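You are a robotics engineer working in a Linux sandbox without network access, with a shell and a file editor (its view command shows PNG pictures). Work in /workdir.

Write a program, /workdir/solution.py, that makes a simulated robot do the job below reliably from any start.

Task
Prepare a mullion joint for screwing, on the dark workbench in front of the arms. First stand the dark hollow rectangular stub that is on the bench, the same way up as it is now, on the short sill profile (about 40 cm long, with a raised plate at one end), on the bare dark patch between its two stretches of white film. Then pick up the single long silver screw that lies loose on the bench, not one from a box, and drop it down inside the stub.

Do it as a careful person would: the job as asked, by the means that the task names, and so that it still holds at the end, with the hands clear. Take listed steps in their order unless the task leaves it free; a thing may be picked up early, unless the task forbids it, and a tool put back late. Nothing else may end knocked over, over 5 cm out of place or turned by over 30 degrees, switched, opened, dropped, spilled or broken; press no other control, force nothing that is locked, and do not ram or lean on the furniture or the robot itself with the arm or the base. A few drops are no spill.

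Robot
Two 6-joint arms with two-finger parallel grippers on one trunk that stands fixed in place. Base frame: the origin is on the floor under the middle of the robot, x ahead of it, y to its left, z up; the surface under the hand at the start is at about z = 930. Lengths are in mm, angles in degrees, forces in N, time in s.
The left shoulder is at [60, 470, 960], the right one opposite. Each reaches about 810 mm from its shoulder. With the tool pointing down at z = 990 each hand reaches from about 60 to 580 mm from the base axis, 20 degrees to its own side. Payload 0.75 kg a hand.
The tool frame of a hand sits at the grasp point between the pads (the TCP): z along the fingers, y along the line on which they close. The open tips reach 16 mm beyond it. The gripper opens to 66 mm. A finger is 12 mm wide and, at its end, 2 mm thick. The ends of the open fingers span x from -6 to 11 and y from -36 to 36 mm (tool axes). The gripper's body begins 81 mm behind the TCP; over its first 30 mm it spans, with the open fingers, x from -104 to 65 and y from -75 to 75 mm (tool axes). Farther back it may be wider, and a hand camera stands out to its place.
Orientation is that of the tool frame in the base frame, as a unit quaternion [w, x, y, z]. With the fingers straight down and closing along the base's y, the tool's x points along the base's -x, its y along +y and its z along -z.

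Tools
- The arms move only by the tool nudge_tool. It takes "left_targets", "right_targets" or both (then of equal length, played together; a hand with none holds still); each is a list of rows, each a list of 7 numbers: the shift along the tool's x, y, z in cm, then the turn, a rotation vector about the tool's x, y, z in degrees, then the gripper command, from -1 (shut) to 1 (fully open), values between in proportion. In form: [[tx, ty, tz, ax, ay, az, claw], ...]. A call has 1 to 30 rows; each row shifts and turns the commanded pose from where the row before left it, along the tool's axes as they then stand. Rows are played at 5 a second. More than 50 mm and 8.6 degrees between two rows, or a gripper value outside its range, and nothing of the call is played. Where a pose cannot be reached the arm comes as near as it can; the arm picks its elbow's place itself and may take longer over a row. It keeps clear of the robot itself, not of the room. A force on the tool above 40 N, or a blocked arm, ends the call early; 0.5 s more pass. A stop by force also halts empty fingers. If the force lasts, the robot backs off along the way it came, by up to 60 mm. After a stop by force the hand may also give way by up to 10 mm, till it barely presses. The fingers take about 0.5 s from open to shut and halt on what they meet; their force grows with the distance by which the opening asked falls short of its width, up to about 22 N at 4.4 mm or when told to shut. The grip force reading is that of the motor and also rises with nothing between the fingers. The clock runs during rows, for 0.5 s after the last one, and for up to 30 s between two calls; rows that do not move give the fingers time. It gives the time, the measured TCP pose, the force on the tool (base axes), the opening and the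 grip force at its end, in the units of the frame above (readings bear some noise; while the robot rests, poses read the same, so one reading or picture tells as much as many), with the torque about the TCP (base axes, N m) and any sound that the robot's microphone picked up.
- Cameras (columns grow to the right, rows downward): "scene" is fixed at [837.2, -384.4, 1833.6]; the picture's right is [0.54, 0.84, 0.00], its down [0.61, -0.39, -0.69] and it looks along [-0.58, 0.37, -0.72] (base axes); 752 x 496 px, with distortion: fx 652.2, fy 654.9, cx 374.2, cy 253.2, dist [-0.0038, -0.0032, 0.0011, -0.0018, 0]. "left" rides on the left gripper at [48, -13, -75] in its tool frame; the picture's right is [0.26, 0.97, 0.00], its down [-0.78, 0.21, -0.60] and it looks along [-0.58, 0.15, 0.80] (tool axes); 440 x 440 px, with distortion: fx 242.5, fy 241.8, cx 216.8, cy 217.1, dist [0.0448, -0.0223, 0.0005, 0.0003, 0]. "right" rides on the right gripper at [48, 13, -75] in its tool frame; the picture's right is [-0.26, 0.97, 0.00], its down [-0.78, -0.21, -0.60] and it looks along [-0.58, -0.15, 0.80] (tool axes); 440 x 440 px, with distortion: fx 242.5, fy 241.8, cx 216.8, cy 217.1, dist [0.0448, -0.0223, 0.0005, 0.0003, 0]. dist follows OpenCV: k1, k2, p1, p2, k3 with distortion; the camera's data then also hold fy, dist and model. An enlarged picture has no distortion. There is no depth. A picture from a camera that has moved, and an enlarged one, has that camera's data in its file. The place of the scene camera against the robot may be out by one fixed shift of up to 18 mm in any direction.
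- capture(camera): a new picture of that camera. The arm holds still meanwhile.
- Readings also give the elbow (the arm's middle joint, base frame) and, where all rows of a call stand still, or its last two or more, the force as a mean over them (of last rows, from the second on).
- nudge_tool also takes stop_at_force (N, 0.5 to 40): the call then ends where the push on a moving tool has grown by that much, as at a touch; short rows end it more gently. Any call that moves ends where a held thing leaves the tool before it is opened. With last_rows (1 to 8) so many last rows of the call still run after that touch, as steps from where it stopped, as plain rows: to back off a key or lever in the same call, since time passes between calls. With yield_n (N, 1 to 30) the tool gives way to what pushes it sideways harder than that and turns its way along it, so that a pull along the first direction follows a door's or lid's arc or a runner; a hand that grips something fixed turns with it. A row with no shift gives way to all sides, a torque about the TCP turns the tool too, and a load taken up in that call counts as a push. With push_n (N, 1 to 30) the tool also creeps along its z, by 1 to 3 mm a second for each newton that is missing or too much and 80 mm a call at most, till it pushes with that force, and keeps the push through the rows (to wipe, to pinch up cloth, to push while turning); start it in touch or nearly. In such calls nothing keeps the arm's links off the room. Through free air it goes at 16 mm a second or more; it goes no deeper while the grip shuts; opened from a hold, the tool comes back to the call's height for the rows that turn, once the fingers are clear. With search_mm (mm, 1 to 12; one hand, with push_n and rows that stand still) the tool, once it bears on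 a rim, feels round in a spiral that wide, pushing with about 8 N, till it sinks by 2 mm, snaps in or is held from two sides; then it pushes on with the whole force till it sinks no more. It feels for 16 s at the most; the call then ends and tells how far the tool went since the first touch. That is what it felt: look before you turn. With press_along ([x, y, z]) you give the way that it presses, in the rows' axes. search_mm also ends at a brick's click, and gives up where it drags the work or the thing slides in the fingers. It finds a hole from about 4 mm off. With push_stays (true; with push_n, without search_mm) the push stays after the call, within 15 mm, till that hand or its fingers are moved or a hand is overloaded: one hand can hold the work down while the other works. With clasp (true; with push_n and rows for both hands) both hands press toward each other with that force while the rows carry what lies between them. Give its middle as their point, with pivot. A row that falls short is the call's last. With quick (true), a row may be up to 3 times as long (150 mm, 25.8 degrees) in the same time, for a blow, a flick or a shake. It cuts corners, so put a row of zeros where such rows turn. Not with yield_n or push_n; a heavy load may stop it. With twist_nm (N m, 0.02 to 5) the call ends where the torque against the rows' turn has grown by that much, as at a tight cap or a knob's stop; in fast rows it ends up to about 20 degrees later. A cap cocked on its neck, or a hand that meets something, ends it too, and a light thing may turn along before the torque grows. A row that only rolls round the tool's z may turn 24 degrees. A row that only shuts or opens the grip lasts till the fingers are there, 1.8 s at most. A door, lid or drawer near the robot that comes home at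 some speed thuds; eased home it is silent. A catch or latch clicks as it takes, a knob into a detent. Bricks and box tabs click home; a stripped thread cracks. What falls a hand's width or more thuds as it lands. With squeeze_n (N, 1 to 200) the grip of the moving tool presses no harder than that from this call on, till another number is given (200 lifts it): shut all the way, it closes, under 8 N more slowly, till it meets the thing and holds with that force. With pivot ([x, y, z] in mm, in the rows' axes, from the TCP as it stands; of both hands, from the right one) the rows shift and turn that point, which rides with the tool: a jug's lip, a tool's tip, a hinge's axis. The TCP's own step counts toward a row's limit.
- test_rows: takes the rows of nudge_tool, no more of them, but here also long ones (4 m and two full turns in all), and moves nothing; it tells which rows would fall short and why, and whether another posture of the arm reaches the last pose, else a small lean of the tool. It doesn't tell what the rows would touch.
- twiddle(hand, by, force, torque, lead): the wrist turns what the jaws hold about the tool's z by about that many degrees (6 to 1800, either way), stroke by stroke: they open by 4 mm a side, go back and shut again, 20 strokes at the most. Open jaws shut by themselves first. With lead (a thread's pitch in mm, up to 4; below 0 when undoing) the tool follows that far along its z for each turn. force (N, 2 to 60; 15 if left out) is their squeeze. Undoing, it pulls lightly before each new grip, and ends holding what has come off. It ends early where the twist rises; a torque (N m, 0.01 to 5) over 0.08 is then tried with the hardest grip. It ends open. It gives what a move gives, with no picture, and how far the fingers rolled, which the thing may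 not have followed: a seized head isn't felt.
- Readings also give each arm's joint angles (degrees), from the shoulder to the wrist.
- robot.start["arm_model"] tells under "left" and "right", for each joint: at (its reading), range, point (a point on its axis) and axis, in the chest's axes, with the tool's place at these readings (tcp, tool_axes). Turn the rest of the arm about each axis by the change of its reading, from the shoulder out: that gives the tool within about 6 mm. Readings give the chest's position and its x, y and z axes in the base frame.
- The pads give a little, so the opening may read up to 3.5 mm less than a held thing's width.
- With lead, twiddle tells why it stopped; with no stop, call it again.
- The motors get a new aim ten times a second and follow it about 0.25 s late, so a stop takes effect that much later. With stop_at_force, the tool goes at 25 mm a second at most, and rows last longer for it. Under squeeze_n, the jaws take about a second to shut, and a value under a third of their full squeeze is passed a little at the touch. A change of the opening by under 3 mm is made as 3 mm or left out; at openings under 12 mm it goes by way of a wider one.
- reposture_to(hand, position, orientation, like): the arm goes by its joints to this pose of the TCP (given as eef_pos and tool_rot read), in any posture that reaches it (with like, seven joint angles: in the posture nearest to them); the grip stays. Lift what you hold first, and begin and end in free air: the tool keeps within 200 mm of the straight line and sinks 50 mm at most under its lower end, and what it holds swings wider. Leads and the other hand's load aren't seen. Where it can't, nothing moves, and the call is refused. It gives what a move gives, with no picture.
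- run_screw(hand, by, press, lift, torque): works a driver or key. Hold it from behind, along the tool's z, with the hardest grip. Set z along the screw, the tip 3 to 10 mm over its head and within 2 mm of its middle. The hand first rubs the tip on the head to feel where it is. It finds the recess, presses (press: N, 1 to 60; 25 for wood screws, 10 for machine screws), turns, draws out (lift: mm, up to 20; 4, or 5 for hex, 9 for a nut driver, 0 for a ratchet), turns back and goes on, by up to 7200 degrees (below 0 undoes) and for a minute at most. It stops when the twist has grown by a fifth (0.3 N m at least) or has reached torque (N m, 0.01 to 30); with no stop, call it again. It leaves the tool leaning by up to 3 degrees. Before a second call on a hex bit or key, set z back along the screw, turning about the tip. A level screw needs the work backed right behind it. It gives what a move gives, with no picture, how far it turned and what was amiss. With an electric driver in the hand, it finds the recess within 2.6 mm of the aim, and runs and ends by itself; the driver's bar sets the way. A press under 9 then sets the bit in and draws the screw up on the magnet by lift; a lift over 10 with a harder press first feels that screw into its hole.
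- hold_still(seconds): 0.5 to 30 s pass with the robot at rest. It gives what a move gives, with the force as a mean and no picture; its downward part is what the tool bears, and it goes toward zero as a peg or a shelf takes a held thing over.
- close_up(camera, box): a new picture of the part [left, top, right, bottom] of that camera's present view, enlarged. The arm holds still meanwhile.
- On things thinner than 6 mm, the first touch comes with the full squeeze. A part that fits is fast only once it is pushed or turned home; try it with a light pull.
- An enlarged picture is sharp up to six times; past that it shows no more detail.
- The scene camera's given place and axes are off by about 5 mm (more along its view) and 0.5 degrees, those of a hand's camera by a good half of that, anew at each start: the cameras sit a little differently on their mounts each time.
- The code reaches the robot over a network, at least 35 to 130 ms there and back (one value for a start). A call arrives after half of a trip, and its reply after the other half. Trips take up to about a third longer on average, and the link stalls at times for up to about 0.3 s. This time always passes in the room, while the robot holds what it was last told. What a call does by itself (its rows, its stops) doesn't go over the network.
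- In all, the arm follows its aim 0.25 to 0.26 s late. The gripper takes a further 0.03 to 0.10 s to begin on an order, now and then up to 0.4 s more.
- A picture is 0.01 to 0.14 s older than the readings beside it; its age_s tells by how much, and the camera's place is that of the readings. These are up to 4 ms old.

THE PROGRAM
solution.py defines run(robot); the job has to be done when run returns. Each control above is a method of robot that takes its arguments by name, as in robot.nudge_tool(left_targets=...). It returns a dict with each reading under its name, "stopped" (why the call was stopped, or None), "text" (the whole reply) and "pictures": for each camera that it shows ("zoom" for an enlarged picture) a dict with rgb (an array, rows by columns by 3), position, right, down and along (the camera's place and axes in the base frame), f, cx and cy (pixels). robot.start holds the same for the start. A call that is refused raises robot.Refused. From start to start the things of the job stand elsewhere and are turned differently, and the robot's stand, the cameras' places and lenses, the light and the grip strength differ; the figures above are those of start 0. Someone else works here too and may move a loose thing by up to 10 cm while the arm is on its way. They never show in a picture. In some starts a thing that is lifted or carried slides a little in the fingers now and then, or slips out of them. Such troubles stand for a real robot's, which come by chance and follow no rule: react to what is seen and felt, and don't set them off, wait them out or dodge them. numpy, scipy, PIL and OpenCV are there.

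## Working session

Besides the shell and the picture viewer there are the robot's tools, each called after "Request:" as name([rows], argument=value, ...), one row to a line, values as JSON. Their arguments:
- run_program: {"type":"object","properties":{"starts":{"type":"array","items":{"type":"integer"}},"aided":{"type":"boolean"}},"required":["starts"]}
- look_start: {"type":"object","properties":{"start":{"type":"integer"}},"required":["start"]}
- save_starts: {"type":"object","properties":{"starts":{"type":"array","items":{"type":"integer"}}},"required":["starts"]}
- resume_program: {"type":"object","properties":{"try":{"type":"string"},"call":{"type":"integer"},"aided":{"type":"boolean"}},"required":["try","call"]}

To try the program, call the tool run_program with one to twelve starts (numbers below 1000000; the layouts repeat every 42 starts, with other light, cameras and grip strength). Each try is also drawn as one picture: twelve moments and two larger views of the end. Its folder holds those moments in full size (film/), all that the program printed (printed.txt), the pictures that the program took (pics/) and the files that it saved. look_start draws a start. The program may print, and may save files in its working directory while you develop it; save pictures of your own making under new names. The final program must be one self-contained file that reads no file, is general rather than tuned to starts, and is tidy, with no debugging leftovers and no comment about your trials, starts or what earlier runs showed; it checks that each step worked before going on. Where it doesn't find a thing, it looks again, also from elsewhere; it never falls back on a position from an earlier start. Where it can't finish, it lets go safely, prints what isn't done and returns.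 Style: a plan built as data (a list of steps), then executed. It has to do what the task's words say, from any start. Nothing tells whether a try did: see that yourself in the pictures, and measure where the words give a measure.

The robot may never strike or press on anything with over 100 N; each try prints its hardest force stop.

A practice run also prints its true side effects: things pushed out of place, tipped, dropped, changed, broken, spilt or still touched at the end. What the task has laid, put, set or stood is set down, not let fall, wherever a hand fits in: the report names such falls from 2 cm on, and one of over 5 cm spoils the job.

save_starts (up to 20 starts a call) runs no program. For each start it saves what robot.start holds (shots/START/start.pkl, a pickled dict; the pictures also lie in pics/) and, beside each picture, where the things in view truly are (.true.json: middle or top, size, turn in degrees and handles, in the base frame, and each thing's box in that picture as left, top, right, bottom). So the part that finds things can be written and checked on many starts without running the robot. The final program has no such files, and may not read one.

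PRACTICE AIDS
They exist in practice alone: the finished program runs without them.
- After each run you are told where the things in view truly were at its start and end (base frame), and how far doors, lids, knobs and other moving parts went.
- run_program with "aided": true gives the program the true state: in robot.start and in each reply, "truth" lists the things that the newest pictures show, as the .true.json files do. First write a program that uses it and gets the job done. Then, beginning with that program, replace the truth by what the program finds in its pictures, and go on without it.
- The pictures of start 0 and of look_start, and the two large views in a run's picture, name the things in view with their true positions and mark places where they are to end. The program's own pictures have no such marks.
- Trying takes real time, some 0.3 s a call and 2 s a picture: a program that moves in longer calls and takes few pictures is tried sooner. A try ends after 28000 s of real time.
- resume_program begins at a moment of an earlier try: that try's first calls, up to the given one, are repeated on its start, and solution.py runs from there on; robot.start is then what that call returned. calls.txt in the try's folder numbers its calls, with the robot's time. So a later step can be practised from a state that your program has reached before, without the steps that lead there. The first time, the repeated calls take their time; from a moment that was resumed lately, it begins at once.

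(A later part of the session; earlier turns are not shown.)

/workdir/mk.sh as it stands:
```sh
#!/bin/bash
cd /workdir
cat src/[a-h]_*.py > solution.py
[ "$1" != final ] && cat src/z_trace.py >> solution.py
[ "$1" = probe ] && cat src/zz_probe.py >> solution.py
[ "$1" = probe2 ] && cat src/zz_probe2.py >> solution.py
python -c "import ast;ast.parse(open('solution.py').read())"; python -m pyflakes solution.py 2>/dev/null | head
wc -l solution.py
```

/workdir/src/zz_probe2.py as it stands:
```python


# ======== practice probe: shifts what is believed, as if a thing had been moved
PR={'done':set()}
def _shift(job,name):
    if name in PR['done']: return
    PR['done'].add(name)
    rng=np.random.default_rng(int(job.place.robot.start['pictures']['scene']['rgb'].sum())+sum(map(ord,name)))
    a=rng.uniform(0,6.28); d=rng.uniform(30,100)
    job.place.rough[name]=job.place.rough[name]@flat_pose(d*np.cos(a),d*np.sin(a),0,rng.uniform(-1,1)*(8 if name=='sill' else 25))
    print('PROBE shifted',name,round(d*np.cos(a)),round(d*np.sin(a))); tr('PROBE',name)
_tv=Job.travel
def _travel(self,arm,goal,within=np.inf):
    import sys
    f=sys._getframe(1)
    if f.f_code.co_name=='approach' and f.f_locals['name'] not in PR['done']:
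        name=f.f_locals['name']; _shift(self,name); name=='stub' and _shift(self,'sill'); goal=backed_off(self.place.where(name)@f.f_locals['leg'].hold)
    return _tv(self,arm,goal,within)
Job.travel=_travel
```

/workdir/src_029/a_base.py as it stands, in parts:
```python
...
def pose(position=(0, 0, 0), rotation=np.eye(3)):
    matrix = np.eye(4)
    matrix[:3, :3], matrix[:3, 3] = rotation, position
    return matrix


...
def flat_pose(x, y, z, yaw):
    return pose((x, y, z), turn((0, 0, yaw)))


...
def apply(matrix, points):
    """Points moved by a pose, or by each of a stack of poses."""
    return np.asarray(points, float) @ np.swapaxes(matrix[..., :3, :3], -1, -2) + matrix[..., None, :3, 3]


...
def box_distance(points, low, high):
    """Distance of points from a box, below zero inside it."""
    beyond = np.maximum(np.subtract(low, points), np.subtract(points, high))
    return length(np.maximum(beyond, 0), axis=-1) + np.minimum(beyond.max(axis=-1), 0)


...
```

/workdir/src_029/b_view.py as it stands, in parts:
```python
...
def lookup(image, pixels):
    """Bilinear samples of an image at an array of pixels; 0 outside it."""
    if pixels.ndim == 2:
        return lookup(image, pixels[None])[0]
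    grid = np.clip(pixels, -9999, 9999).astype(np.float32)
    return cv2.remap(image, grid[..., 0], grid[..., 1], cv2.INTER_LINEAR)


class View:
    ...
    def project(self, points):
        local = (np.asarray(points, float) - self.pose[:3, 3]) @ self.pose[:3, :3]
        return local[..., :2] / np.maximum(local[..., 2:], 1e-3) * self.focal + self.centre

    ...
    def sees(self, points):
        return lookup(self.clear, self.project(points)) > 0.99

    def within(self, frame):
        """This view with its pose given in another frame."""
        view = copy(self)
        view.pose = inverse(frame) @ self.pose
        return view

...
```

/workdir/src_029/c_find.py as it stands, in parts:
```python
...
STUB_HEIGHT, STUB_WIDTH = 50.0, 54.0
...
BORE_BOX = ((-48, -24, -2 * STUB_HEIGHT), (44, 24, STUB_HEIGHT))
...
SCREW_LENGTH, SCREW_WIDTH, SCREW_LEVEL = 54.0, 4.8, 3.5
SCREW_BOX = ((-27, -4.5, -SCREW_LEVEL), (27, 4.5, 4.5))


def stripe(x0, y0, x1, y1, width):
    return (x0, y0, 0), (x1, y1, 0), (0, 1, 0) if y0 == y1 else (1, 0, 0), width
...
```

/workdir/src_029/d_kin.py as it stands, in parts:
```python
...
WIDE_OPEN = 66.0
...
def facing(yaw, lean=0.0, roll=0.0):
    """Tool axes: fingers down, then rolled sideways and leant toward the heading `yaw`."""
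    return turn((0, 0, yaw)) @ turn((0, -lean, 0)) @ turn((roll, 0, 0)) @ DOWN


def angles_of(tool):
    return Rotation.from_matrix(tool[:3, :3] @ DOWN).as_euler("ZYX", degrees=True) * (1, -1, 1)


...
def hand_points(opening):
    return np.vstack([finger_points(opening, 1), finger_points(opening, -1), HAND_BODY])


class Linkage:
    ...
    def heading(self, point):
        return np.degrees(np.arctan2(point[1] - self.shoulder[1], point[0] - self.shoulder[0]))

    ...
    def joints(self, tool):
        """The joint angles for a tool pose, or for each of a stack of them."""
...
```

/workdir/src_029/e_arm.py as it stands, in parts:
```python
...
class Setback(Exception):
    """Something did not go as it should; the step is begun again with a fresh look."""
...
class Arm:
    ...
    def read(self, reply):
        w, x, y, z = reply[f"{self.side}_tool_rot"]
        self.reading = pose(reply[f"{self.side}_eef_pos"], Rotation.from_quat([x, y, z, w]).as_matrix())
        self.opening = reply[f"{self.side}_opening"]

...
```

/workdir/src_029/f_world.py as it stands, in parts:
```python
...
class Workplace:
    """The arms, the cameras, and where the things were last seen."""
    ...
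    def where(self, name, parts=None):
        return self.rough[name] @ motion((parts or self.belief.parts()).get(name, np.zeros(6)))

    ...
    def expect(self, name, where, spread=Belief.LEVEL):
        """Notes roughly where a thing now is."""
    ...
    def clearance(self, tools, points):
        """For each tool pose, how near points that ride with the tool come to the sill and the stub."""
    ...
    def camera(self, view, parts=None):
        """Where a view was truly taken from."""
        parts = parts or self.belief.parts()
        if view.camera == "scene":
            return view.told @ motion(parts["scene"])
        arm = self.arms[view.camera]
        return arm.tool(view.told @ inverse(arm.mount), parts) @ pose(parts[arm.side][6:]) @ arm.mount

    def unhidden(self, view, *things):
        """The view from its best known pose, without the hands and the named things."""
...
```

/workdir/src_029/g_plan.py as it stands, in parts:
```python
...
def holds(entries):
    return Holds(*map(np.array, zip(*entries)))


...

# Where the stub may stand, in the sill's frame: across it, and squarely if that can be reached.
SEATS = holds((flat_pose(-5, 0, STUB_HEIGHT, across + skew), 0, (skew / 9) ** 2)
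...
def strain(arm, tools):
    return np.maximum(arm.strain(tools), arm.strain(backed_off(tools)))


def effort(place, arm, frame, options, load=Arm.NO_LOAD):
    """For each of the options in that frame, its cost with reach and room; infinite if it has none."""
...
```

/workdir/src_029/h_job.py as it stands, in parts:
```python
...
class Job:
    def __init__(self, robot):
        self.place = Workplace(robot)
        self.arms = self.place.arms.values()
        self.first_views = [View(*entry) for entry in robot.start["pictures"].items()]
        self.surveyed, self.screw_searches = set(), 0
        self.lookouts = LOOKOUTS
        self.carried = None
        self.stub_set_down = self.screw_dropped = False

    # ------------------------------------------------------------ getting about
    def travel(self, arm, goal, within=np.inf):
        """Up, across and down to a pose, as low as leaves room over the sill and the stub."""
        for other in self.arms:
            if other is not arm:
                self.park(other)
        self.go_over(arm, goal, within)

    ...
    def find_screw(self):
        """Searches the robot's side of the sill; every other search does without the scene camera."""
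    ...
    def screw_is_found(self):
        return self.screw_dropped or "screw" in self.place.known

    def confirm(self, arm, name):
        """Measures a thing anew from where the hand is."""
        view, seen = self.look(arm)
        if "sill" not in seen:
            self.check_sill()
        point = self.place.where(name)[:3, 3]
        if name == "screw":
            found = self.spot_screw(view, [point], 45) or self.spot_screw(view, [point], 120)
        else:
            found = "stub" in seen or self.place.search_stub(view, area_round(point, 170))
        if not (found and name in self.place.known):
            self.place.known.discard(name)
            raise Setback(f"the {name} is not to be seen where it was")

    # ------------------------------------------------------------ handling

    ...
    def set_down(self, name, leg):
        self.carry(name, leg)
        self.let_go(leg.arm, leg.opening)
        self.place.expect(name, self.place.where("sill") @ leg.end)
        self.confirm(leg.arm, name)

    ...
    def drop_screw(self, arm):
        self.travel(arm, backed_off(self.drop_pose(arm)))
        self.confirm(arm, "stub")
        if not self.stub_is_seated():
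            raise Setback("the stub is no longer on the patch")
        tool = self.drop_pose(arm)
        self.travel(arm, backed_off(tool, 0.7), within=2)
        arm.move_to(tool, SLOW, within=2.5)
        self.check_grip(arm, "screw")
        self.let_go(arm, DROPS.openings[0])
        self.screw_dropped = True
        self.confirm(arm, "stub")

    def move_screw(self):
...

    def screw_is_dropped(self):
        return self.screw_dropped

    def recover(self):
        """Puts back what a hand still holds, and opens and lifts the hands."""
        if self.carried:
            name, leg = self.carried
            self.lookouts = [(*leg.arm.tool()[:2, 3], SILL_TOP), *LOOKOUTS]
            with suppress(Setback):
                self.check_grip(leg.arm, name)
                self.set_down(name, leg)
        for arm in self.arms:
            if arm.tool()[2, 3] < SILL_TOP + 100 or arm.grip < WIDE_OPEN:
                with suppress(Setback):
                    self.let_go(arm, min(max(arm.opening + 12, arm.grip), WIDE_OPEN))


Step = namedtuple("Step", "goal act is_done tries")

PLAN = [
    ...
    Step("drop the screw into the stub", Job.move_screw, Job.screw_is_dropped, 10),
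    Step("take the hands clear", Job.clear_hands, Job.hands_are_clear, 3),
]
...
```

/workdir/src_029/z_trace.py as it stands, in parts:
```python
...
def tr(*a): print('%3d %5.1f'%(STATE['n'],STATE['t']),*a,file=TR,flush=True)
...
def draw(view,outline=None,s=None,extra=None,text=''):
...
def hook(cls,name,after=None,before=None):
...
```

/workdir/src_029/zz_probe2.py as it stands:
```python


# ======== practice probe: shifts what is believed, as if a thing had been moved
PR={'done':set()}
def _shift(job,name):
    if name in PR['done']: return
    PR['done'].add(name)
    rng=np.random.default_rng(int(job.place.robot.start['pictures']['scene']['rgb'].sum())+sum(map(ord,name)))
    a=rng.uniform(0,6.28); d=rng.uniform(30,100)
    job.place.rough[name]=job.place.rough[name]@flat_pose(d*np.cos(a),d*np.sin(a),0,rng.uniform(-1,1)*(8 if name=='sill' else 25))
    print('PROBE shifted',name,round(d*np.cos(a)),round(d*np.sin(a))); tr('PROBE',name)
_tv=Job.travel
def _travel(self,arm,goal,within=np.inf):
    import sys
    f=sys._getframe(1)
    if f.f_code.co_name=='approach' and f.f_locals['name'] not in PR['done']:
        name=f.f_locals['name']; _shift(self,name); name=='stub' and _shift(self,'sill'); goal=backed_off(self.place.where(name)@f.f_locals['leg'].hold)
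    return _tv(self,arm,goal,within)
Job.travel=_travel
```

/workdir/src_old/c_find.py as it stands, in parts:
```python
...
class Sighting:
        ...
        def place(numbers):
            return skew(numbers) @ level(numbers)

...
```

```bash
cd /workdir && python - <<'E'
import re
def sub(f,a,b):
    s=open(f).read(); assert s.count(a)==1,(f,a,s.count(a)); open(f,'w').write(s.replace(a,b))
sub('src/c_find.py','''SCREW_BOX = ((-27, -4.5, -SCREW_LEVEL), (27, 4.5, 4.5))
''','''SCREW_BOX = ((-27, -4.5, -SCREW_LEVEL), (27, 4.5, 4.5))
# The floor inside the stub, at the height of a screw that lies on it.
BORE_FLOOR = np.array([[(x, y, SCREW_LEVEL - STUB_HEIGHT) for x in range(-46, 43)] for y in range(-22, 23)])
''')
open('src/c_find.py','a').write('''

def floor_in_sight(camera):
    """Which points of the floor inside the stub a hand's camera sees from a pose in the stub's frame."""
    rays = camera[:3, 3] - BORE_FLOOR
    at_rim = BORE_FLOOR - rays * BORE_FLOOR[..., 2:] / rays[..., 2:]
    local = apply(inverse(camera), BORE_FLOOR)
    return (box_distance(at_rim, *BORE_BOX) < -2) & (np.abs(local[..., :2]).max(axis=-1) < 0.9 * local[..., 2])


def shows_screw_inside(view):
    """Whether something thin and bright lies on that plain dark floor, given a view in the stub's frame."""
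    clear = floor_in_sight(view.pose) & view.sees(BORE_FLOOR)
    shade = np.log(np.maximum(lookup(view.gray, view.project(BORE_FLOOR)), 0) + 15)
    thin = cv2.morphologyEx(np.where(clear, shade, shade.max()), cv2.MORPH_TOPHAT, np.ones((9, 9), np.uint8))
    return np.count_nonzero(clear & (thin > 0.4)) > 15
''')
sub('src/g_plan.py','''# Where the stub may stand,''','''# Where the hand may go to look into the stub, in a frame on it that faces away from the shoulder.
PEEKS = holds((pose((-back, 0, 70), facing(0, lean)) @ flat_pose(0, 0, 0, spin), WIDE_OPEN, abs(spin) / 45)
              for back, lean, spin in product(range(0, 61, 20), range(0, 61, 10), (0, 90, -90)))

# Where the stub may stand,''')
open('src/g_plan.py','a').write('''

def bore_viewpoint(place, arm):
    """The tool pose with the best view of the floor inside the stub."""
    stub = place.where("stub")
    frame = flat_pose(*stub[:3, 3], arm.linkage.heading(stub[:3, 3]))
    hidden = np.array([~floor_in_sight(camera) for camera in inverse(stub) @ frame @ PEEKS.poses @ arm.mount])
    costs = effort(place, arm, frame, PEEKS) + 30 * hidden.mean(axis=(1, 2))
    if not np.isfinite(costs.min()):
        raise Setback("the hand cannot look into the stub")
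    return frame @ PEEKS.poses[costs.argmin()]
''')
f='src/h_job.py'
sub(f,'''        self.carried = None
        self.stub_set_down = self.screw_dropped = False
''','''        self.carried = self.dropped_by = None
        self.stub_set_down = self.seen_inside = False
''')
sub(f,'return self.screw_dropped or "screw" in','return self.screw_is_dropped() or "screw" in')
sub(f,'''        """Measures a thing anew from where the hand is."""''','''        """Measures a thing anew from where the hand is; returns the view."""''')
sub(f,'''            raise Setback(f"the {name} is not to be seen where it was")
''','''            raise Setback(f"the {name} is not to be seen where it was")
        return view
''')
sub(f,'''        self.stub_set_down = self.screw_dropped = False
        self.set_down(''','''        self.stub_set_down, self.seen_inside, self.dropped_by = False, False, None
        self.set_down(''')
sub(f,'''        self.screw_dropped = True
        self.confirm(arm, "stub")
''','''        self.dropped_by = arm
        self.look_for_screw_inside(arm)
''')
sub(f,'''    def screw_is_dropped(self):
        return self.screw_dropped
''','''    def screw_is_dropped(self):
        return self.dropped_by is not None

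    def look_for_screw_inside(self, arm):
        view = self.place.unhidden(self.confirm(arm, "stub"))
        self.seen_inside = shows_screw_inside(view.within(self.place.where("stub")))

    def look_into_stub(self):
        """Takes a better look; where the screw is not inside but on the bench, the drop counts as not made."""
        self.travel(self.dropped_by, bore_viewpoint(self.place, self.dropped_by))
        self.look_for_screw_inside(self.dropped_by)
        if not self.seen_inside:
            self.find_screw()
            if "screw" in self.place.known:
                self.dropped_by = None

    def screw_is_seen_inside(self):
        return self.seen_inside
''')
sub(f,'''    Step("take the hands clear"''','''    Step("see the screw lie inside the stub", Job.look_into_stub, Job.screw_is_seen_inside, 3),
    Step("take the hands clear"''')
open('src/z_trace.py','a').write('''def _ins(r,view):
    clear=floor_in_sight(view.pose)&view.sees(BORE_FLOOR); g=lookup(view.gray,view.project(BORE_FLOOR)); shade=np.log(np.maximum(g,0)+15)
    thin=cv2.morphologyEx(np.where(clear,shade,shade.max()),cv2.MORPH_TOPHAT,np.ones((9,9),np.uint8))
    tr('  INSIDE',r,'clear %.2f'%clear.mean(),'n',np.count_nonzero(clear&(thin>.4))); IMS.append(draw(view,extra=BORE_FLOOR[::6,::6][clear[::6,::6]],text='inside %s'%r))
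hook(None,'shows_screw_inside',_ins)
hook(Job,'look_into_stub',before=lambda *a: tr('LOOK_INTO'))
''')
E
grep -n screw_dropped src/*.py; ./mk.sh; cat > t41.py <<'E'
exec(open('dev.py').read())
print([ (d[-3:],[int(shows_screw_inside(v.within(v.pose@rel))) for v,rel,_,_ in item]) for d,item,st,sc in pickle.load(open('drop.pkl','rb'))])
L=pickle.load(open('runs/029_start179/log.pkl','rb'))
class R: start=L[0][2]
p=Workplace(R)
for x,y,yaw in [(550,56,0),(550,306,0),(600,6,-16),(600,106,0),(650,-44,15),(650,56,-15),(650,156,0)]:
    S=flat_pose(x,y,1025,yaw); p.expect('stub',S); p.expect('sill',flat_pose(x,y+5,975,90))
    for a in p.arms.values():
        t=time.time()
        try: T=bore_viewpoint(p,a)
        except Setback: print(x,y,a.side,'none'); continue
        print(x,y,a.side,T[:3,3],angles_of(T),a.linkage.joints(T),'%.2f'%floor_in_sight(inverse(S)@T@a.mount).mean(),'%.1f'%a.strain(T),'%.0f'%p.clearance(T[None],hand_points(66))[0],'%.2fs'%(time.time()-t))
E
python t41.py
```

```text
1568 solution.py
[('137', [0, 1]), ('138', [1, 1]), ('139', [1, 1]), ('140', [0, 1]), ('141', [1, 1]), ('142', [1, 1]), ('143', [1, 1]), ('144', [0, 1]), ('145', [0, 1]), ('146', [0, 1]), ('147', [1, 1]), ('148', [0, 1]), ('161', [0, 1]), ('162', [1, 1]), ('163', [0, 1]), ('164', [0, 1]), ('165', [0, 1]), ('166', [1, 1]), ('167', [0, 1]), ('179', [0, 0]), ('187', [0, 0]), ('197', [0, 0]), ('201', [0, 1]), ('202', [0, 1])]
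550 56 left [ 550.   56. 1095.] [ 49.8  -0.  -50. ] [-40.2  38.2  47.3   0.   44.4 -90. ] 0.90 1.8 32 0.12s
550 56 right [ 536.4   41.4 1095. ] [-43.  -0.  60.] [47.  48.1 36.1  0.  35.8 90. ] 0.77 3.2 31 0.12s
550 306 left [ 550.  306. 1095.] [ 71.5  -0.  -40. ] [-18.5  16.8  74.1  -0.   49.1 -90. ] 0.87 1.2 35 0.12s
550 306 right none
600 6 left [ 584.8   19.  1095. ] [ 49.3  -0.  -60. ] [-40.7  45.9  39.8   0.   34.2 -90. ] 0.80 3.0 31 0.11s
600 6 right [ 585.    -7.2 1095. ] [-48.6  -0.   60. ] [41.4 48.4 35.6  0.  36.1 90. ] 0.68 3.3 31 0.11s
600 106 left [ 600.  106. 1095.] [ 56.  -0. -50.] [-34.   40.8  43.1  -0.   46.1 -90. ] 0.91 2.0 32 0.12s
600 106 right none
650 -44 left [ 604.8   -4.6 1095. ] [ 48.9  -0.  -60. ] [-41.1  57.4  19.    0.   43.5 -90. ] 0.42 24.6 38 0.11s
650 -44 right [ 633.8  -55.7 1095. ] [-54.2  -0.   60. ] [35.8 51.  30.8  0.  38.1 90. ] 0.80 4.1 31 0.10s
650 56 left [ 633.6   67.5 1095. ] [ 54.9  -0.  -60. ] [-35.1  48.6  35.1   0.   36.3 -90. ] 0.80 3.3 31 0.11s
650 56 right none
650 156 left [ 632.3  165.4 1095. ] [ 62.  -0. -50.] [-28.   40.   44.4  -0.   45.6 -90. ] 0.84 1.9 32 0.12s
650 156 right none
```

```bash
cd /workdir && sed -i 's/for x in range(-46, 43)\] for y in range(-22, 23)\]/for x in range(-42, 39)] for y in range(-21, 22)]/' src/c_find.py && cat > t42.py <<'E'
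exec(open('dev.py').read())
ims=[]
for d,item,st,sc in pickle.load(open('drop.pkl','rb')):
    o=[]
    for v,rel,_,_ in item:
        view=v.within(v.pose@rel)
        clear=floor_in_sight(view.pose)&view.sees(BORE_FLOOR); g=lookup(view.gray,view.project(BORE_FLOOR)); shade=np.log(np.maximum(g,0)+15)
        thin=cv2.morphologyEx(np.where(clear,shade,shade.max()),cv2.MORPH_TOPHAT,np.ones((9,9),np.uint8))
        o.append(int((clear&(thin>.4)).sum()))
    print(d[-3:],o,end=' ')
E
python t42.py
```

```text
137 [1, 65] 138 [30, 94] 139 [58, 90] 140 [0, 119] 141 [0, 76] 142 [53, 123] 143 [32, 95] 144 [0, 94] 145 [0, 51] 146 [0, 31] 147 [1, 172] 148 [0, 84] 161 [0, 0] 162 [63, 121] 163 [0, 103] 164 [0, 24] 165 [0, 27] 166 [56, 149] 167 [0, 97] 179 [0, 0] 187 [0, 0] 197 [0, 0] 201 [0, 25] 202 [0, 29] 
```

```bash
cd /workdir && ./mk.sh
```

```text
1568 solution.py
```

Request:
run_program(starts=[221,229,239,203,244,207,168,169,170,171], aided=true)

```text
start 221: the program ran to its end; ended at 157 s after 78 calls; force stops 0; side effects: none; picture: runs/030_start221/film.png
truly, at the start (base frame, mm): grey mullion stub middle [384.0, 69.0, 955.0], turned -171.0 degrees; sill profile top top [600.0, -10.0, 975.0], turned 180.0 degrees; long screw middle [503.0, -210.0, 934.0], turned 84.0 degrees; grey mullion stub bore top [388.0, 70.0, 930.0], turned -171.0 degrees; sill end channel middle [598.0, 103.0, 959.0], slid to 9.0 (shut 0.0, open 20.0); front sill screw middle [600.0, -200.0, 964.0], turned 180.0 degrees; short sill profile middle [600.0, -100.0, 952.0], turned 180.0 degrees
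truly, at the end (base frame, mm): grey mullion stub middle [601.0, 2.0, 1000.0], turned -164.0 degrees; sill profile top top [600.0, -10.0, 975.0], turned 180.0 degrees; long screw middle [613.0, 8.0, 979.0], turned 25.0 degrees; grey mullion stub bore top [605.0, 3.0, 975.0], turned -164.0 degrees; grey air screwdriver direction switch middle [610.0, -440.0, 953.0], slid to 0.0 (shut 0.0, open 12.0); scrap tin middle [610.0, -580.0, 960.0], turned 180.0 degrees; grey air screwdriver middle [723.0, -409.0, 947.0], turned 90.0 degrees; grey air screwdriver spindle middle [635.0, -319.0, 951.0], turned to 0.0 degrees (shut 0.0, open 360.0); hand screwdriver middle [695.0, 399.0, 945.0], turned -12.0 degrees; grey air screwdriver trigger middle [674.0, -407.0, 950.0], slid to -0.0 (shut 0.0, open 6.0); front sill screw middle [600.0, -200.0, 964.0], turned 180.0 degrees
truly, parts that move: sill end channel slides from 0 (shut) to 20 (open) mm: 9 at the start, 9 to 9 on the way, 9 at the end; grey air screwdriver direction switch slides from 0 (shut) to 12 (open) mm: 0 at the start, 0 to 0 on the way, 0 at the end; grey air screwdriver spindle turns from 0 (shut) to 360 (open) degrees: 0 at the start, 0 to 0 on the way, 0 at the end; grey air screwdriver trigger slides from 0 (shut) to 6 (open) mm: -0 at the start, -0 to -0 on the way, -0 at the end; second connector screw turns from 0 (shut) to 1800 (open) degrees: 1800 at the start, 1800 to 1800 on the way, 1800 at the end; second connector far cheek slides from 0 (shut) to 3 (open) mm: 3.2 at the start, 3.2 to 3.2 on the way, 3.2 at the end; second connector near cheek slides from 0 (shut) to 3 (open) mm: 3.2 at the start, 3.2 to 3.2 on the way, 3.2 at the end; spray bottle trigger turns from 0 (shut) to 20 (open) degrees: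 -0 at the start, -0 to -0 on the way, -0 at the end
Done: find the sill and the stub
Done: have the stub the right way up
Done: stand the stub on the bare patch
Done: find the screw
Done: drop the screw into the stub
Done: see the screw lie inside the stub
Done: take the hands clear

start 229: the program ran to its end; ended at 210 s after 100 calls; force stops 0; side effects: none; picture: runs/030_start229/film.png
truly, at the start (base frame, mm): grey mullion stub middle [379.0, 24.0, 955.0], turned -116.0 degrees; sill profile top top [600.0, -10.0, 975.0], turned 180.0 degrees; long screw middle [464.0, -181.0, 934.0], turned -63.0 degrees; grey mullion stub bore top [381.0, 28.0, 930.0], turned -116.0 degrees; front sill screw middle [600.0, -200.0, 964.0], turned 180.0 degrees; rear sill screw middle [600.0, -260.0, 964.0], turned 180.0 degrees; short sill profile middle [600.0, -100.0, 952.0], turned 180.0 degrees; sill end channel middle [598.0, 104.0, 959.0], slid to 9.0 (shut 0.0, open 20.0); grey air screwdriver spindle middle [635.0, -319.0, 951.0], turned to 0.0 degrees (shut 0.0, open 360.0)
truly, at the end (base frame, mm): grey mullion stub middle [605.0, 5.0, 1000.0], turned -17.0 degrees; sill profile top top [600.0, -10.0, 975.0], turned 180.0 degrees; long screw middle [617.0, 12.0, 979.0], turned -176.0 degrees; grey mullion stub bore top [601.0, 6.0, 975.0], turned -17.0 degrees; grey air screwdriver direction switch middle [610.0, -440.0, 953.0], slid to 0.0 (shut 0.0, open 12.0); scrap tin middle [610.0, -580.0, 960.0], turned -180.0 degrees; hand screwdriver middle [695.0, 399.0, 945.0], turned -12.0 degrees; grey air screwdriver middle [723.0, -409.0, 947.0], turned 90.0 degrees; grey air screwdriver spindle middle [635.0, -319.0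, 951.0], turned to 0.0 degrees (shut 0.0, open 360.0); grey air screwdriver trigger middle [674.0, -406.0, 950.0], slid to -0.0 (shut 0.0, open 6.0)
truly, parts that move: sill end channel slides from 0 (shut) to 20 (open) mm: 9 at the start, 9 to 9 on the way, 9 at the end; grey air screwdriver spindle turns from 0 (shut) to 360 (open) degrees: 0 at the start, 0 to 0 on the way, 0 at the end; grey air screwdriver direction switch slides from 0 (shut) to 12 (open) mm: 0 at the start, 0 to 0 on the way, 0 at the end; grey air screwdriver trigger slides from 0 (shut) to 6 (open) mm: -0 at the start, -0 to -0 on the way, -0 at the end; second connector screw turns from 0 (shut) to 1800 (open) degrees: 1800 at the start, 1800 to 1800 on the way, 1800 at the end; second connector far cheek slides from 0 (shut) to 3 (open) mm: 3.2 at the start, 3.2 to 3.2 on the way, 3.2 at the end; second connector near cheek slides from 0 (shut) to 3 (open) mm: 3.2 at the start, 3.2 to 3.2 on the way, 3.2 at the end; spray bottle trigger turns from 0 (shut) to 20 (open) degrees: -0 at the start, -0 to -0 on the way, -0 at the end
Done: find the sill and the stub
Done: have the stub the right way up
Done: stand the stub on the bare patch
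Done: find the screw
Done: drop the screw into the stub
Done: see the screw lie inside the stub
Done: take the hands clear

start 239: the program ran to its end; ended at 129 s after 72 calls; force stops 0; side effects: none; picture: runs/030_start239/film.png
truly, at the start (base frame, mm): grey mullion stub middle [434.0, -45.0, 955.0], turned 1.0 degrees; sill profile top top [650.0, -60.0, 975.0], turned 180.0 degrees; long screw middle [536.0, -239.0, 934.0], turned 84.0 degrees; grey mullion stub bore top [430.0, -45.0, 930.0], turned 1.0 degrees; front sill screw middle [650.0, -250.0, 964.0], turned 180.0 degrees; rear sill screw middle [650.0, -310.0, 964.0], turned 180.0 degrees; short sill profile middle [650.0, -150.0, 952.0], turned 180.0 degrees
truly, at the end (base frame, mm): grey mullion stub middle [650.0, -43.0, 1000.0], turned 15.0 degrees; long screw middle [654.0, -43.0, 979.0], turned 12.0 degrees; grey mullion stub bore top [646.0, -44.0, 975.0], turned 15.0 degrees; grey air screwdriver direction switch middle [660.0, -490.0, 953.0], slid to 0.0 (shut 0.0, open 12.0); rear sill screw middle [650.0, -310.0, 964.0], turned 180.0 degrees
truly, parts that move: grey air screwdriver direction switch slides from 0 (shut) to 12 (open) mm: 0 at the start, 0 to 0 on the way, 0 at the end; sill end channel slides from 0 (shut) to 20 (open) mm: 9 at the start, 9 to 9 on the way, 9 at the end; grey air screwdriver spindle turns from 0 (shut) to 360 (open) degrees: 0 at the start, 0 to 0 on the way, 0 at the end; second connector far cheek slides from 0 (shut) to 3 (open) mm: 3.2 at the start, 3.2 to 3.2 on the way, 3.2 at the end; second connector screw turns from 0 (shut) to 1800 (open) degrees: 1800 at the start, 1800 to 1800 on the way, 1800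 at the end; grey air screwdriver trigger slides from 0 (shut) to 6 (open) mm: -0 at the start, -0 to -0 on the way, -0 at the end; spray bottle trigger turns from 0 (shut) to 20 (open) degrees: -0 at the start, -0 to -0 on the way, -0 at the end; second connector near cheek slides from 0 (shut) to 3 (open) mm: 3.2 at the start, 3.2 to 3.2 on the way, 3.2 at the end
Done: find the sill and the stub
Done: have the stub the right way up
Done: stand the stub on the bare patch
Done: find the screw
Done: drop the screw into the stub
Done: see the screw lie inside the stub
Done: take the hands clear

start 203: the program ran to its end; ended at 297 s after 171 calls; force stops 0; side effects: none; picture: runs/030_start203/film.png
truly, at the start (base frame, mm): grey mullion stub middle [439.0, 11.0, 955.0], turned 40.0 degrees; sill profile top top [650.0, 40.0, 975.0], turned 180.0 degrees; long screw middle [519.0, -131.0, 934.0], turned -81.0 degrees; grey mullion stub bore top [436.0, 8.0, 930.0], turned 40.0 degrees; sill end channel middle [648.0, 154.0, 959.0], slid to 9.0 (shut 0.0, open 20.0); front sill screw middle [650.0, -150.0, 964.0], turned 180.0 degrees
truly, at the end (base frame, mm): grey mullion stub middle [653.0, 55.0, 1000.0], turned 169.0 degrees; sill profile top top [650.0, 40.0, 975.0], turned 180.0 degrees; long screw middle [657.0, 51.0, 978.0], turned -18.0 degrees; grey mullion stub bore top [657.0, 54.0, 975.0], turned 169.0 degrees; scrap tin middle [660.0, -530.0, 960.0], turned -180.0 degrees; grey air screwdriver direction switch middle [660.0, -390.0, 953.0], slid to 0.0 (shut 0.0, open 12.0)
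truly, parts that move: sill end channel slides from 0 (shut) to 20 (open) mm: 9 at the start, 9 to 9 on the way, 9 at the end; grey air screwdriver direction switch slides from 0 (shut) to 12 (open) mm: 0 at the start, 0 to 0 on the way, 0 at the end; grey air screwdriver spindle turns from 0 (shut) to 360 (open) degrees: 0 at the start, 0 to 0 on the way, 0 at the end; grey air screwdriver trigger slides from 0 (shut) to 6 (open) mm: -0 at the start, -0 to -0 on the way, -0 at the end; spray bottle trigger turns from 0 (shut) to 20 (open) degrees: -0 at the start, -0 to -0 on the way, -0 at the end; second connector far cheek slides from 0 (shut) to 3 (open) mm: 3.2 at the start, 3.2 to 3.2 on the way, 3.2 at the end; second connector screw turns from 0 (shut) to 1800 (open) degrees: 1800 at the start, 1800 to 1800 on the way, 1800 at the end; second connector near cheek slides from 0 (shut) to 3 (open) mm: 3.2 at the start, 3.2 to 3.2 on the way, 3.2 at the end
Done: find the sill and the stub
Done: have the stub the right way up
Done: stand the stub on the bare patch
Done: find the screw
Done: drop the screw into the stub
Done: see the screw lie inside the stub
Done: take the hands clear

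start 244: the program ran to its end; ended at 126 s after 72 calls; force stops 0; side effects: none; picture: runs/030_start244/film.png
truly, at the start (base frame, mm): grey mullion stub middle [403.0, -179.0, 955.0], turned 2.0 degrees; sill profile top top [650.0, -60.0, 975.0], turned 180.0 degrees; long screw middle [505.0, -240.0, 934.0], turned -33.0 degrees; grey mullion stub bore top [399.0, -179.0, 930.0], turned 2.0 degrees; front sill screw middle [650.0, -250.0, 964.0], turned 180.0 degrees; rear sill screw middle [650.0, -310.0, 964.0], turned 180.0 degrees; short sill profile middle [650.0, -150.0, 952.0], turned 180.0 degrees
truly, at the end (base frame, mm): grey mullion stub middle [654.0, -43.0, 1000.0], turned 15.0 degrees; long screw middle [660.0, -39.0, 979.0], turned 12.0 degrees; grey mullion stub bore top [650.0, -44.0, 975.0], turned 15.0 degrees; grey air screwdriver direction switch middle [660.0, -490.0, 953.0], slid to 0.0 (shut 0.0, open 12.0); rear sill screw middle [650.0, -310.0, 964.0], turned 180.0 degrees; scrap tin middle [660.0, -630.0, 960.0], turned 180.0 degrees
truly, parts that move: grey air screwdriver spindle turns from 0 (shut) to 360 (open) degrees: 0 at the start, 0 to 0 on the way, 0 at the end; sill end channel slides from 0 (shut) to 20 (open) mm: 9 at the start, 9 to 9 on the way, 9 at the end; grey air screwdriver trigger slides from 0 (shut) to 6 (open) mm: -0 at the start, -0 to -0 on the way, -0 at the end; spray bottle trigger turns from 0 (shut) to 20 (open) degrees: -0 at the start, -0 to -0 on the way, -0 at the end; second connector far cheek slides from 0 (shut) to 3 (open) mm: 3.2 at the start, 3.2 to 3.2 on the way, 3.2 at the end; second connector screw turns from 0 (shut) to 1800 (open) degrees: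 1800 at the start, 1800 to 1800 on the way, 1800 at the end; second connector near cheek slides from 0 (shut) to 3 (open) mm: 3.2 at the start, 3.2 to 3.2 on the way, 3.2 at the end; grey air screwdriver direction switch slides from 0 (shut) to 12 (open) mm: 0 at the start, 0 to 0 on the way, 0 at the end
Done: find the sill and the stub
Done: have the stub the right way up
Done: stand the stub on the bare patch
Done: find the screw
Done: drop the screw into the stub
Done: see the screw lie inside the stub
Done: take the hands clear

start 207: the program ran to its end; ended at 351 s after 196 calls; force stops 0; side effects: none; picture: runs/030_start207/film.png
truly, at the start (base frame, mm): grey mullion stub middle [437.0, 105.0, 955.0], turned 136.0 degrees; sill profile top top [650.0, 40.0, 975.0], turned 180.0 degrees; long screw middle [548.0, -171.0, 934.0], turned 112.0 degrees; front sill screw middle [650.0, -150.0, 964.0], turned 180.0 degrees; short sill profile middle [650.0, -50.0, 952.0], turned 180.0 degrees; sill end channel middle [648.0, 153.0, 959.0], slid to 9.0 (shut 0.0, open 20.0)
truly, at the end (base frame, mm): grey mullion stub middle [649.0, 54.0, 1000.0], turned 164.0 degrees; sill profile top top [650.0, 40.0, 975.0], turned 180.0 degrees; long screw middle [655.0, 60.0, 978.0], turned 164.0 degrees; grey mullion stub bore top [653.0, 53.0, 975.0], turned 164.0 degrees; scrap tin middle [660.0, -530.0, 960.0], turned 180.0 degrees; grey air screwdriver direction switch middle [660.0, -390.0, 953.0], slid to 0.0 (shut 0.0, open 12.0)
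truly, parts that move: sill end channel slides from 0 (shut) to 20 (open) mm: 9 at the start, 9 to 9 on the way, 9 at the end; grey air screwdriver direction switch slides from 0 (shut) to 12 (open) mm: 0 at the start, 0 to 0 on the way, 0 at the end; second connector far cheek slides from 0 (shut) to 3 (open) mm: 3.2 at the start, 3.2 to 3.2 on the way, 3.2 at the end; second connector screw turns from 0 (shut) to 1800 (open) degrees: 1800 at the start, 1800 to 1800 on the way, 1800 at the end; second connector near cheek slides from 0 (shut) to 3 (open) mm: 3.2 at the start, 3.2 to 3.2 on the way, 3.2 at the end; grey air screwdriver spindle turns from 0 (shut) to 360 (open) degrees: 0 at the start, 0 to 0 on the way, 0 at the end; grey air screwdriver trigger slides from 0 (shut) to 6 (open) mm: -0 at the start, -0 to -0 on the way, -0 at the end; spray bottle trigger turns from 0 (shut) to 20 (open) degrees: -0 at the start, -0 to -0 on the way, -0 at the end
Trying to drop the screw into the stub: the screw is not in the fingers
Done: find the sill and the stub
Done: have the stub the right way up
Done: stand the stub on the bare patch
Done: find the screw
Done: drop the screw into the stub
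Done: see the screw lie inside the stub
Done: take the hands clear

start 168: the program ran to its end; ended at 130 s after 79 calls; force stops 0; side effects: none; picture: runs/030_start168/film.png
truly, at the start (base frame, mm): grey mullion stub middle [367.0, 192.0, 955.0], turned 106.0 degrees; sill profile top top [550.0, 240.0, 975.0], turned 180.0 degrees; long screw middle [442.0, 63.0, 934.0], turned -80.0 degrees; grey mullion stub bore top [368.0, 188.0, 930.0], turned 106.0 degrees; sill end channel middle [548.0, 354.0, 959.0], slid to 9.0 (shut 0.0, open 20.0); black-topped battery middle [575.0, -473.0, 953.0], turned -95.0 degrees; short sill profile middle [550.0, 150.0, 952.0], turned 180.0 degrees; scrap tin middle [560.0, -330.0, 960.0], turned -180.0 degrees; aluminium scrap middle [560.0, -349.0, 939.0], turned -90.0 degrees; aluminium scrap middle [560.0, -330.0, 939.0], turned -90.0 degrees; aluminium scrap middle [560.0, -311.0, 939.0], turned -90.0 degrees; front sill screw middle [550.0, 50.0, 964.0], turned 180.0 degrees; grey air screwdriver direction switch middle [560.0, -190.0, 953.0], slid to 0.0 (shut 0.0, open 12.0); battery charger plug middle [690.0, -637.0, 1060.0], turned -180.0 degrees; second connector far cheek middle [630.0, 481.0, 947.0], slid to 3.2 (shut 0.0, open 3.0); second connector screw middle [630.0, 500.0, 959.0], turned to 1800.0 degrees (shut 0.0, open 1800.0)
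truly, at the end (base frame, mm): grey mullion stub middle [550.0, 254.0, 1000.0], turned 180.0 degrees; sill profile top top [550.0, 240.0, 975.0], turned 180.0 degrees; long screw middle [547.0, 253.0, 979.0], turned -1.0 degrees; grey mullion stub bore top [554.0, 254.0, 975.0], turned 180.0 degrees; black-topped battery middle [575.0, -473.0, 953.0], turned -95.0 degrees; sill end channel middle [548.0, 354.0, 959.0], slid to 9.0 (shut 0.0, open 20.0); scrap tin middle [560.0, -330.0, 960.0], turned -180.0 degrees; aluminium scrap middle [560.0, -349.0, 939.0], turned -90.0 degrees; aluminium scrap middle [560.0, -330.0, 939.0], turned -90.0 degrees; aluminium scrap middle [560.0, -311.0, 939.0], turned -90.0 degrees; second connector screw middle [630.0, 500.0, 959.0], turned to 1800.0 degrees (shut 0.0, open 1800.0); second connector far cheek middle [630.0, 481.0, 947.0], slid to 3.2 (shut 0.0, open 3.0); second connector near cheek middle [630.0, 519.0, 947.0], slid to 3.2 (shut 0.0, open 3.0); mullion connector middle [630.0, 500.0, 945.0], turned 180.0 degrees; hand screwdriver middle [645.0, 649.0, 945.0], turned -12.0 degrees; grey air screwdriver direction switch middle [560.0, -190.0, 953.0], slid to 0.0 (shut 0.0, open 12.0)
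truly, parts that move: sill end channel slides from 0 (shut) to 20 (open) mm: 9 at the start, 9 to 9 on the way, 9 at the end; grey air screwdriver direction switch slides from 0 (shut) to 12 (open) mm: 0 at the start, 0 to 0 on the way, 0 at the end; second connector far cheek slides from 0 (shut) to 3 (open) mm: 3.2 at the start, 3.2 to 3.2 on the way, 3.2 at the end; second connector screw turns from 0 (shut) to 1800 (open) degrees: 1800 at the start, 1800 to 1800 on the way, 1800 at the end; second connector near cheek slides from 0 (shut) to 3 (open) mm: 3.2 at the start, 3.2 to 3.2 on the way, 3.2 at the end; grey air screwdriver spindle turns from 0 (shut) to 360 (open) degrees: 0 at the start, 0 to 0 on the way, 0 at the end; grey air screwdriver trigger slides from 0 (shut) to 6 (open) mm: -0 at the start, -0 to -0 on the way, -0 at the end
Trying to stand the stub on the bare patch: stopped in row 5 (left hand): the held thing left the tool; the commanded pose is now the measured one
Done: find the sill and the stub
Done: have the stub the right way up
Done: stand the stub on the bare patch
Done: find the screw
Done: drop the screw into the stub
Done: see the screw lie inside the stub
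Done: take the hands clear

start 169: the program ran to its end; ended at 103 s after 71 calls; force stops 0; side effects: none; picture: runs/030_start169/film.png
truly, at the start (base frame, mm): grey mullion stub middle [392.0, 305.0, 955.0], turned 10.0 degrees; sill profile top top [550.0, 240.0, 975.0], turned 180.0 degrees; long screw middle [414.0, 65.0, 934.0], turned 79.0 degrees; grey mullion stub bore top [388.0, 304.0, 930.0], turned 10.0 degrees; black-topped battery middle [575.0, -473.0, 953.0], turned -95.0 degrees; scrap tin middle [560.0, -330.0, 960.0], turned -180.0 degrees; aluminium scrap middle [560.0, -349.0, 939.0], turned -90.0 degrees; sill end channel middle [548.0, 354.0, 959.0], slid to 9.0 (shut 0.0, open 20.0); short sill profile middle [550.0, 150.0, 952.0], turned 180.0 degrees; battery charger plug middle [690.0, -637.0, 1060.0], turned -180.0 degrees; grey air screwdriver direction switch middle [560.0, -190.0, 953.0], slid to 0.0 (shut 0.0, open 12.0)
truly, at the end (base frame, mm): grey mullion stub middle [548.0, 256.0, 1000.0], turned 0.0 degrees; sill profile top top [550.0, 240.0, 975.0], turned 180.0 degrees; long screw middle [548.0, 255.0, 979.0], turned 180.0 degrees; grey mullion stub bore top [544.0, 256.0, 975.0], turned 0.0 degrees; black-topped battery middle [575.0, -473.0, 953.0], turned -95.0 degrees; sill end channel middle [548.0, 354.0, 959.0], slid to 9.0 (shut 0.0, open 20.0); scrap tin middle [560.0, -330.0, 960.0], turned -180.0 degrees; aluminium scrap middle [560.0, -349.0, 939.0], turned -90.0 degrees; second connector screw middle [630.0, 500.0, 959.0], turned to 1800.0 degrees (shut 0.0, open 1800.0); second connector far cheek middle [630.0, 481.0, 947.0], slid to 3.2 (shut 0.0, open 3.0); second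 connector near cheek middle [630.0, 519.0, 947.0], slid to 3.2 (shut 0.0, open 3.0); mullion connector middle [630.0, 500.0, 945.0], turned 180.0 degrees; hand screwdriver middle [645.0, 649.0, 945.0], turned -12.0 degrees; battery charger plug middle [690.0, -637.0, 1060.0], turned -180.0 degrees; grey air screwdriver direction switch middle [560.0, -190.0, 953.0], slid to 0.0 (shut 0.0, open 12.0)
truly, parts that move: sill end channel slides from 0 (shut) to 20 (open) mm: 9 at the start, 9 to 9 on the way, 9 at the end; grey air screwdriver direction switch slides from 0 (shut) to 12 (open) mm: 0 at the start, 0 to 0 on the way, 0 at the end; second connector screw turns from 0 (shut) to 1800 (open) degrees: 1800 at the start, 1800 to 1800 on the way, 1800 at the end; second connector far cheek slides from 0 (shut) to 3 (open) mm: 3.2 at the start, 3.2 to 3.2 on the way, 3.2 at the end; second connector near cheek slides from 0 (shut) to 3 (open) mm: 3.2 at the start, 3.2 to 3.2 on the way, 3.2 at the end; grey air screwdriver spindle turns from 0 (shut) to 360 (open) degrees: 0 at the start, 0 to 0 on the way, 0 at the end; grey air screwdriver trigger slides from 0 (shut) to 6 (open) mm: -0 at the start, -0 to -0 on the way, -0 at the end; spray bottle trigger turns from 0 (shut) to 20 (open) degrees: -0 at the start, -0 to -0 on the way, -0 at the end
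Done: find the sill and the stub
Done: have the stub the right way up
Done: stand the stub on the bare patch
Done: find the screw
Done: drop the screw into the stub
Done: see the screw lie inside the stub
Done: take the hands clear

start 170: the program ran to its end; ended at 155 s after 82 calls; force stops 0; side effects: none; picture: runs/030_start170/film.png
truly, at the start (base frame, mm): grey mullion stub middle [306.0, 92.0, 955.0], turned -41.0 degrees; sill profile top top [550.0, 40.0, 975.0], turned 180.0 degrees; long screw middle [394.0, -136.0, 934.0], turned 20.0 degrees; grey mullion stub bore top [303.0, 95.0, 930.0], turned -41.0 degrees; scrap tin middle [560.0, -530.0, 960.0], turned -180.0 degrees; grey air screwdriver direction switch middle [560.0, -390.0, 953.0], slid to 0.0 (shut 0.0, open 12.0); sill end channel middle [548.0, 154.0, 959.0], slid to 9.0 (shut 0.0, open 20.0); grey air screwdriver middle [673.0, -359.0, 947.0], turned 90.0 degrees; short sill profile middle [550.0, -50.0, 952.0], turned 180.0 degrees; black-topped battery middle [575.0, -673.0, 953.0], turned -95.0 degrees; grey air screwdriver trigger middle [624.0, -356.0, 950.0], slid to -0.0 (shut 0.0, open 6.0); rear sill screw middle [550.0, -210.0, 964.0], turned 180.0 degrees; front sill screw middle [550.0, -150.0, 964.0], turned 180.0 degrees
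truly, at the end (base frame, mm): grey mullion stub middle [549.0, 54.0, 1000.0], turned -6.0 degrees; sill profile top top [550.0, 40.0, 975.0], turned 180.0 degrees; long screw middle [561.0, 61.0, 979.0], turned 12.0 degrees; grey mullion stub bore top [545.0, 55.0, 975.0], turned -6.0 degrees; scrap tin middle [560.0, -530.0, 960.0], turned -180.0 degrees; grey air screwdriver direction switch middle [560.0, -390.0, 953.0], slid to 0.0 (shut 0.0, open 12.0); grey air screwdriver middle [673.0, -359.0, 947.0], turned 90.0 degrees; black-topped battery middle [575.0, -673.0, 953.0], turned -95.0 degrees; grey air screwdriver trigger middle [624.0, -356.0, 950.0], slid to -0.0 (shut 0.0, open 6.0); rear sill screw middle [550.0, -210.0, 964.0], turned -180.0 degrees; second connector screw middle [630.0, 300.0, 959.0], turned to 1800.0 degrees (shut 0.0, open 1800.0); mullion connector middle [630.0, 300.0, 945.0], turned 180.0 degrees; second connector far cheek middle [630.0, 281.0, 947.0], slid to 3.2 (shut 0.0, open 3.0)
truly, parts that move: grey air screwdriver direction switch slides from 0 (shut) to 12 (open) mm: 0 at the start, 0 to 0 on the way, 0 at the end; sill end channel slides from 0 (shut) to 20 (open) mm: 9 at the start, 9 to 9 on the way, 9 at the end; grey air screwdriver trigger slides from 0 (shut) to 6 (open) mm: -0 at the start, -0 to -0 on the way, -0 at the end; second connector screw turns from 0 (shut) to 1800 (open) degrees: 1800 at the start, 1800 to 1800 on the way, 1800 at the end; second connector near cheek slides from 0 (shut) to 3 (open) mm: 3.2 at the start, 3.2 to 3.2 on the way, 3.2 at the end; second connector far cheek slides from 0 (shut) to 3 (open) mm: 3.2 at the start, 3.2 to 3.2 on the way, 3.2 at the end; grey air screwdriver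 spindle turns from 0 (shut) to 360 (open) degrees: 0 at the start, 0 to 0 on the way, 0 at the end; spray bottle trigger turns from 0 (shut) to 20 (open) degrees: -0 at the start, -0 to -0 on the way, -0 at the end
Done: find the sill and the stub
Done: have the stub the right way up
Done: stand the stub on the bare patch
Done: find the screw
Done: drop the screw into the stub
Done: see the screw lie inside the stub
Done: take the hands clear

start 171: the program ran to its end; ended at 302 s after 143 calls; force stops 0; side effects: none; picture: runs/030_start171/film.png
truly, at the start (base frame, mm): grey mullion stub middle [406.0, 83.0, 955.0], turned 70.0 degrees; sill profile top top [600.0, 190.0, 975.0], turned 180.0 degrees; long screw middle [490.0, 0.0, 934.0], turned 25.0 degrees; grey mullion stub bore top [405.0, 79.0, 930.0], turned 70.0 degrees; scrap tin middle [610.0, -380.0, 960.0], turned -180.0 degrees; black-topped battery middle [625.0, -523.0, 953.0], turned -95.0 degrees; sill end channel middle [598.0, 304.0, 959.0], slid to 9.0 (shut 0.0, open 20.0); short sill profile middle [600.0, 100.0, 952.0], turned 180.0 degrees; front sill screw middle [600.0, 0.0, 964.0], turned 180.0 degrees; grey air screwdriver direction switch middle [610.0, -240.0, 953.0], slid to 0.0 (shut 0.0, open 12.0)
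truly, at the end (base frame, mm): grey mullion stub middle [598.0, 205.0, 1000.0], turned -180.0 degrees; sill profile top top [600.0, 190.0, 975.0], turned 180.0 degrees; long screw middle [490.0, 1.0, 934.0], turned 26.0 degrees; scrap tin middle [610.0, -380.0, 960.0], turned -180.0 degrees; black-topped battery middle [625.0, -523.0, 953.0], turned -95.0 degrees; sill end channel middle [598.0, 304.0, 959.0], slid to 9.0 (shut 0.0, open 20.0); grey air screwdriver direction switch middle [610.0, -240.0, 953.0], slid to 0.0 (shut 0.0, open 12.0)
truly, parts that move: sill end channel slides from 0 (shut) to 20 (open) mm: 9 at the start, 9 to 9 on the way, 9 at the end; grey air screwdriver direction switch slides from 0 (shut) to 12 (open) mm: 0 at the start, 0 to 0 on the way, 0 at the end; second connector near cheek slides from 0 (shut) to 3 (open) mm: 3.2 at the start, 3.2 to 3.2 on the way, 3.2 at the end; second connector far cheek slides from 0 (shut) to 3 (open) mm: 3.2 at the start, 3.2 to 3.2 on the way, 3.2 at the end; grey air screwdriver spindle turns from 0 (shut) to 360 (open) degrees: 0 at the start, 0 to 0 on the way, 0 at the end; grey air screwdriver trigger slides from 0 (shut) to 6 (open) mm: -0 at the start, -0 to -0 on the way, -0 at the end; second connector screw turns from 0 (shut) to 1800 (open) degrees: 1800 at the start, 1800 to 1800 on the way, 1800 at the end; spray bottle trigger turns from 0 (shut) to 20 (open) degrees: -0 at the start, -0 to -0 on the way, -0 at the end
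Trying to drop the screw into the stub: the screw is not in the fingers
Trying to drop the screw into the stub: the screw is not to be seen where it was
Trying to drop the screw into the stub: the screw is not to be seen where it was
Trying to drop the screw into the stub: the screw is not to be seen where it was
Trying to drop the screw into the stub: the screw is not to be seen where it was
Trying to drop the screw into the stub: the screw is not to be seen where it was
Trying to drop the screw into the stub: the screw is not to be seen where it was
Done: find the sill and the stub
Done: have the stub the right way up
Done: stand the stub on the bare patch
NOT DONE: find the screw
NOT DONE: drop the screw into the stub
NOT DONE: see the screw lie inside the stub
Done: take the hands clear
```

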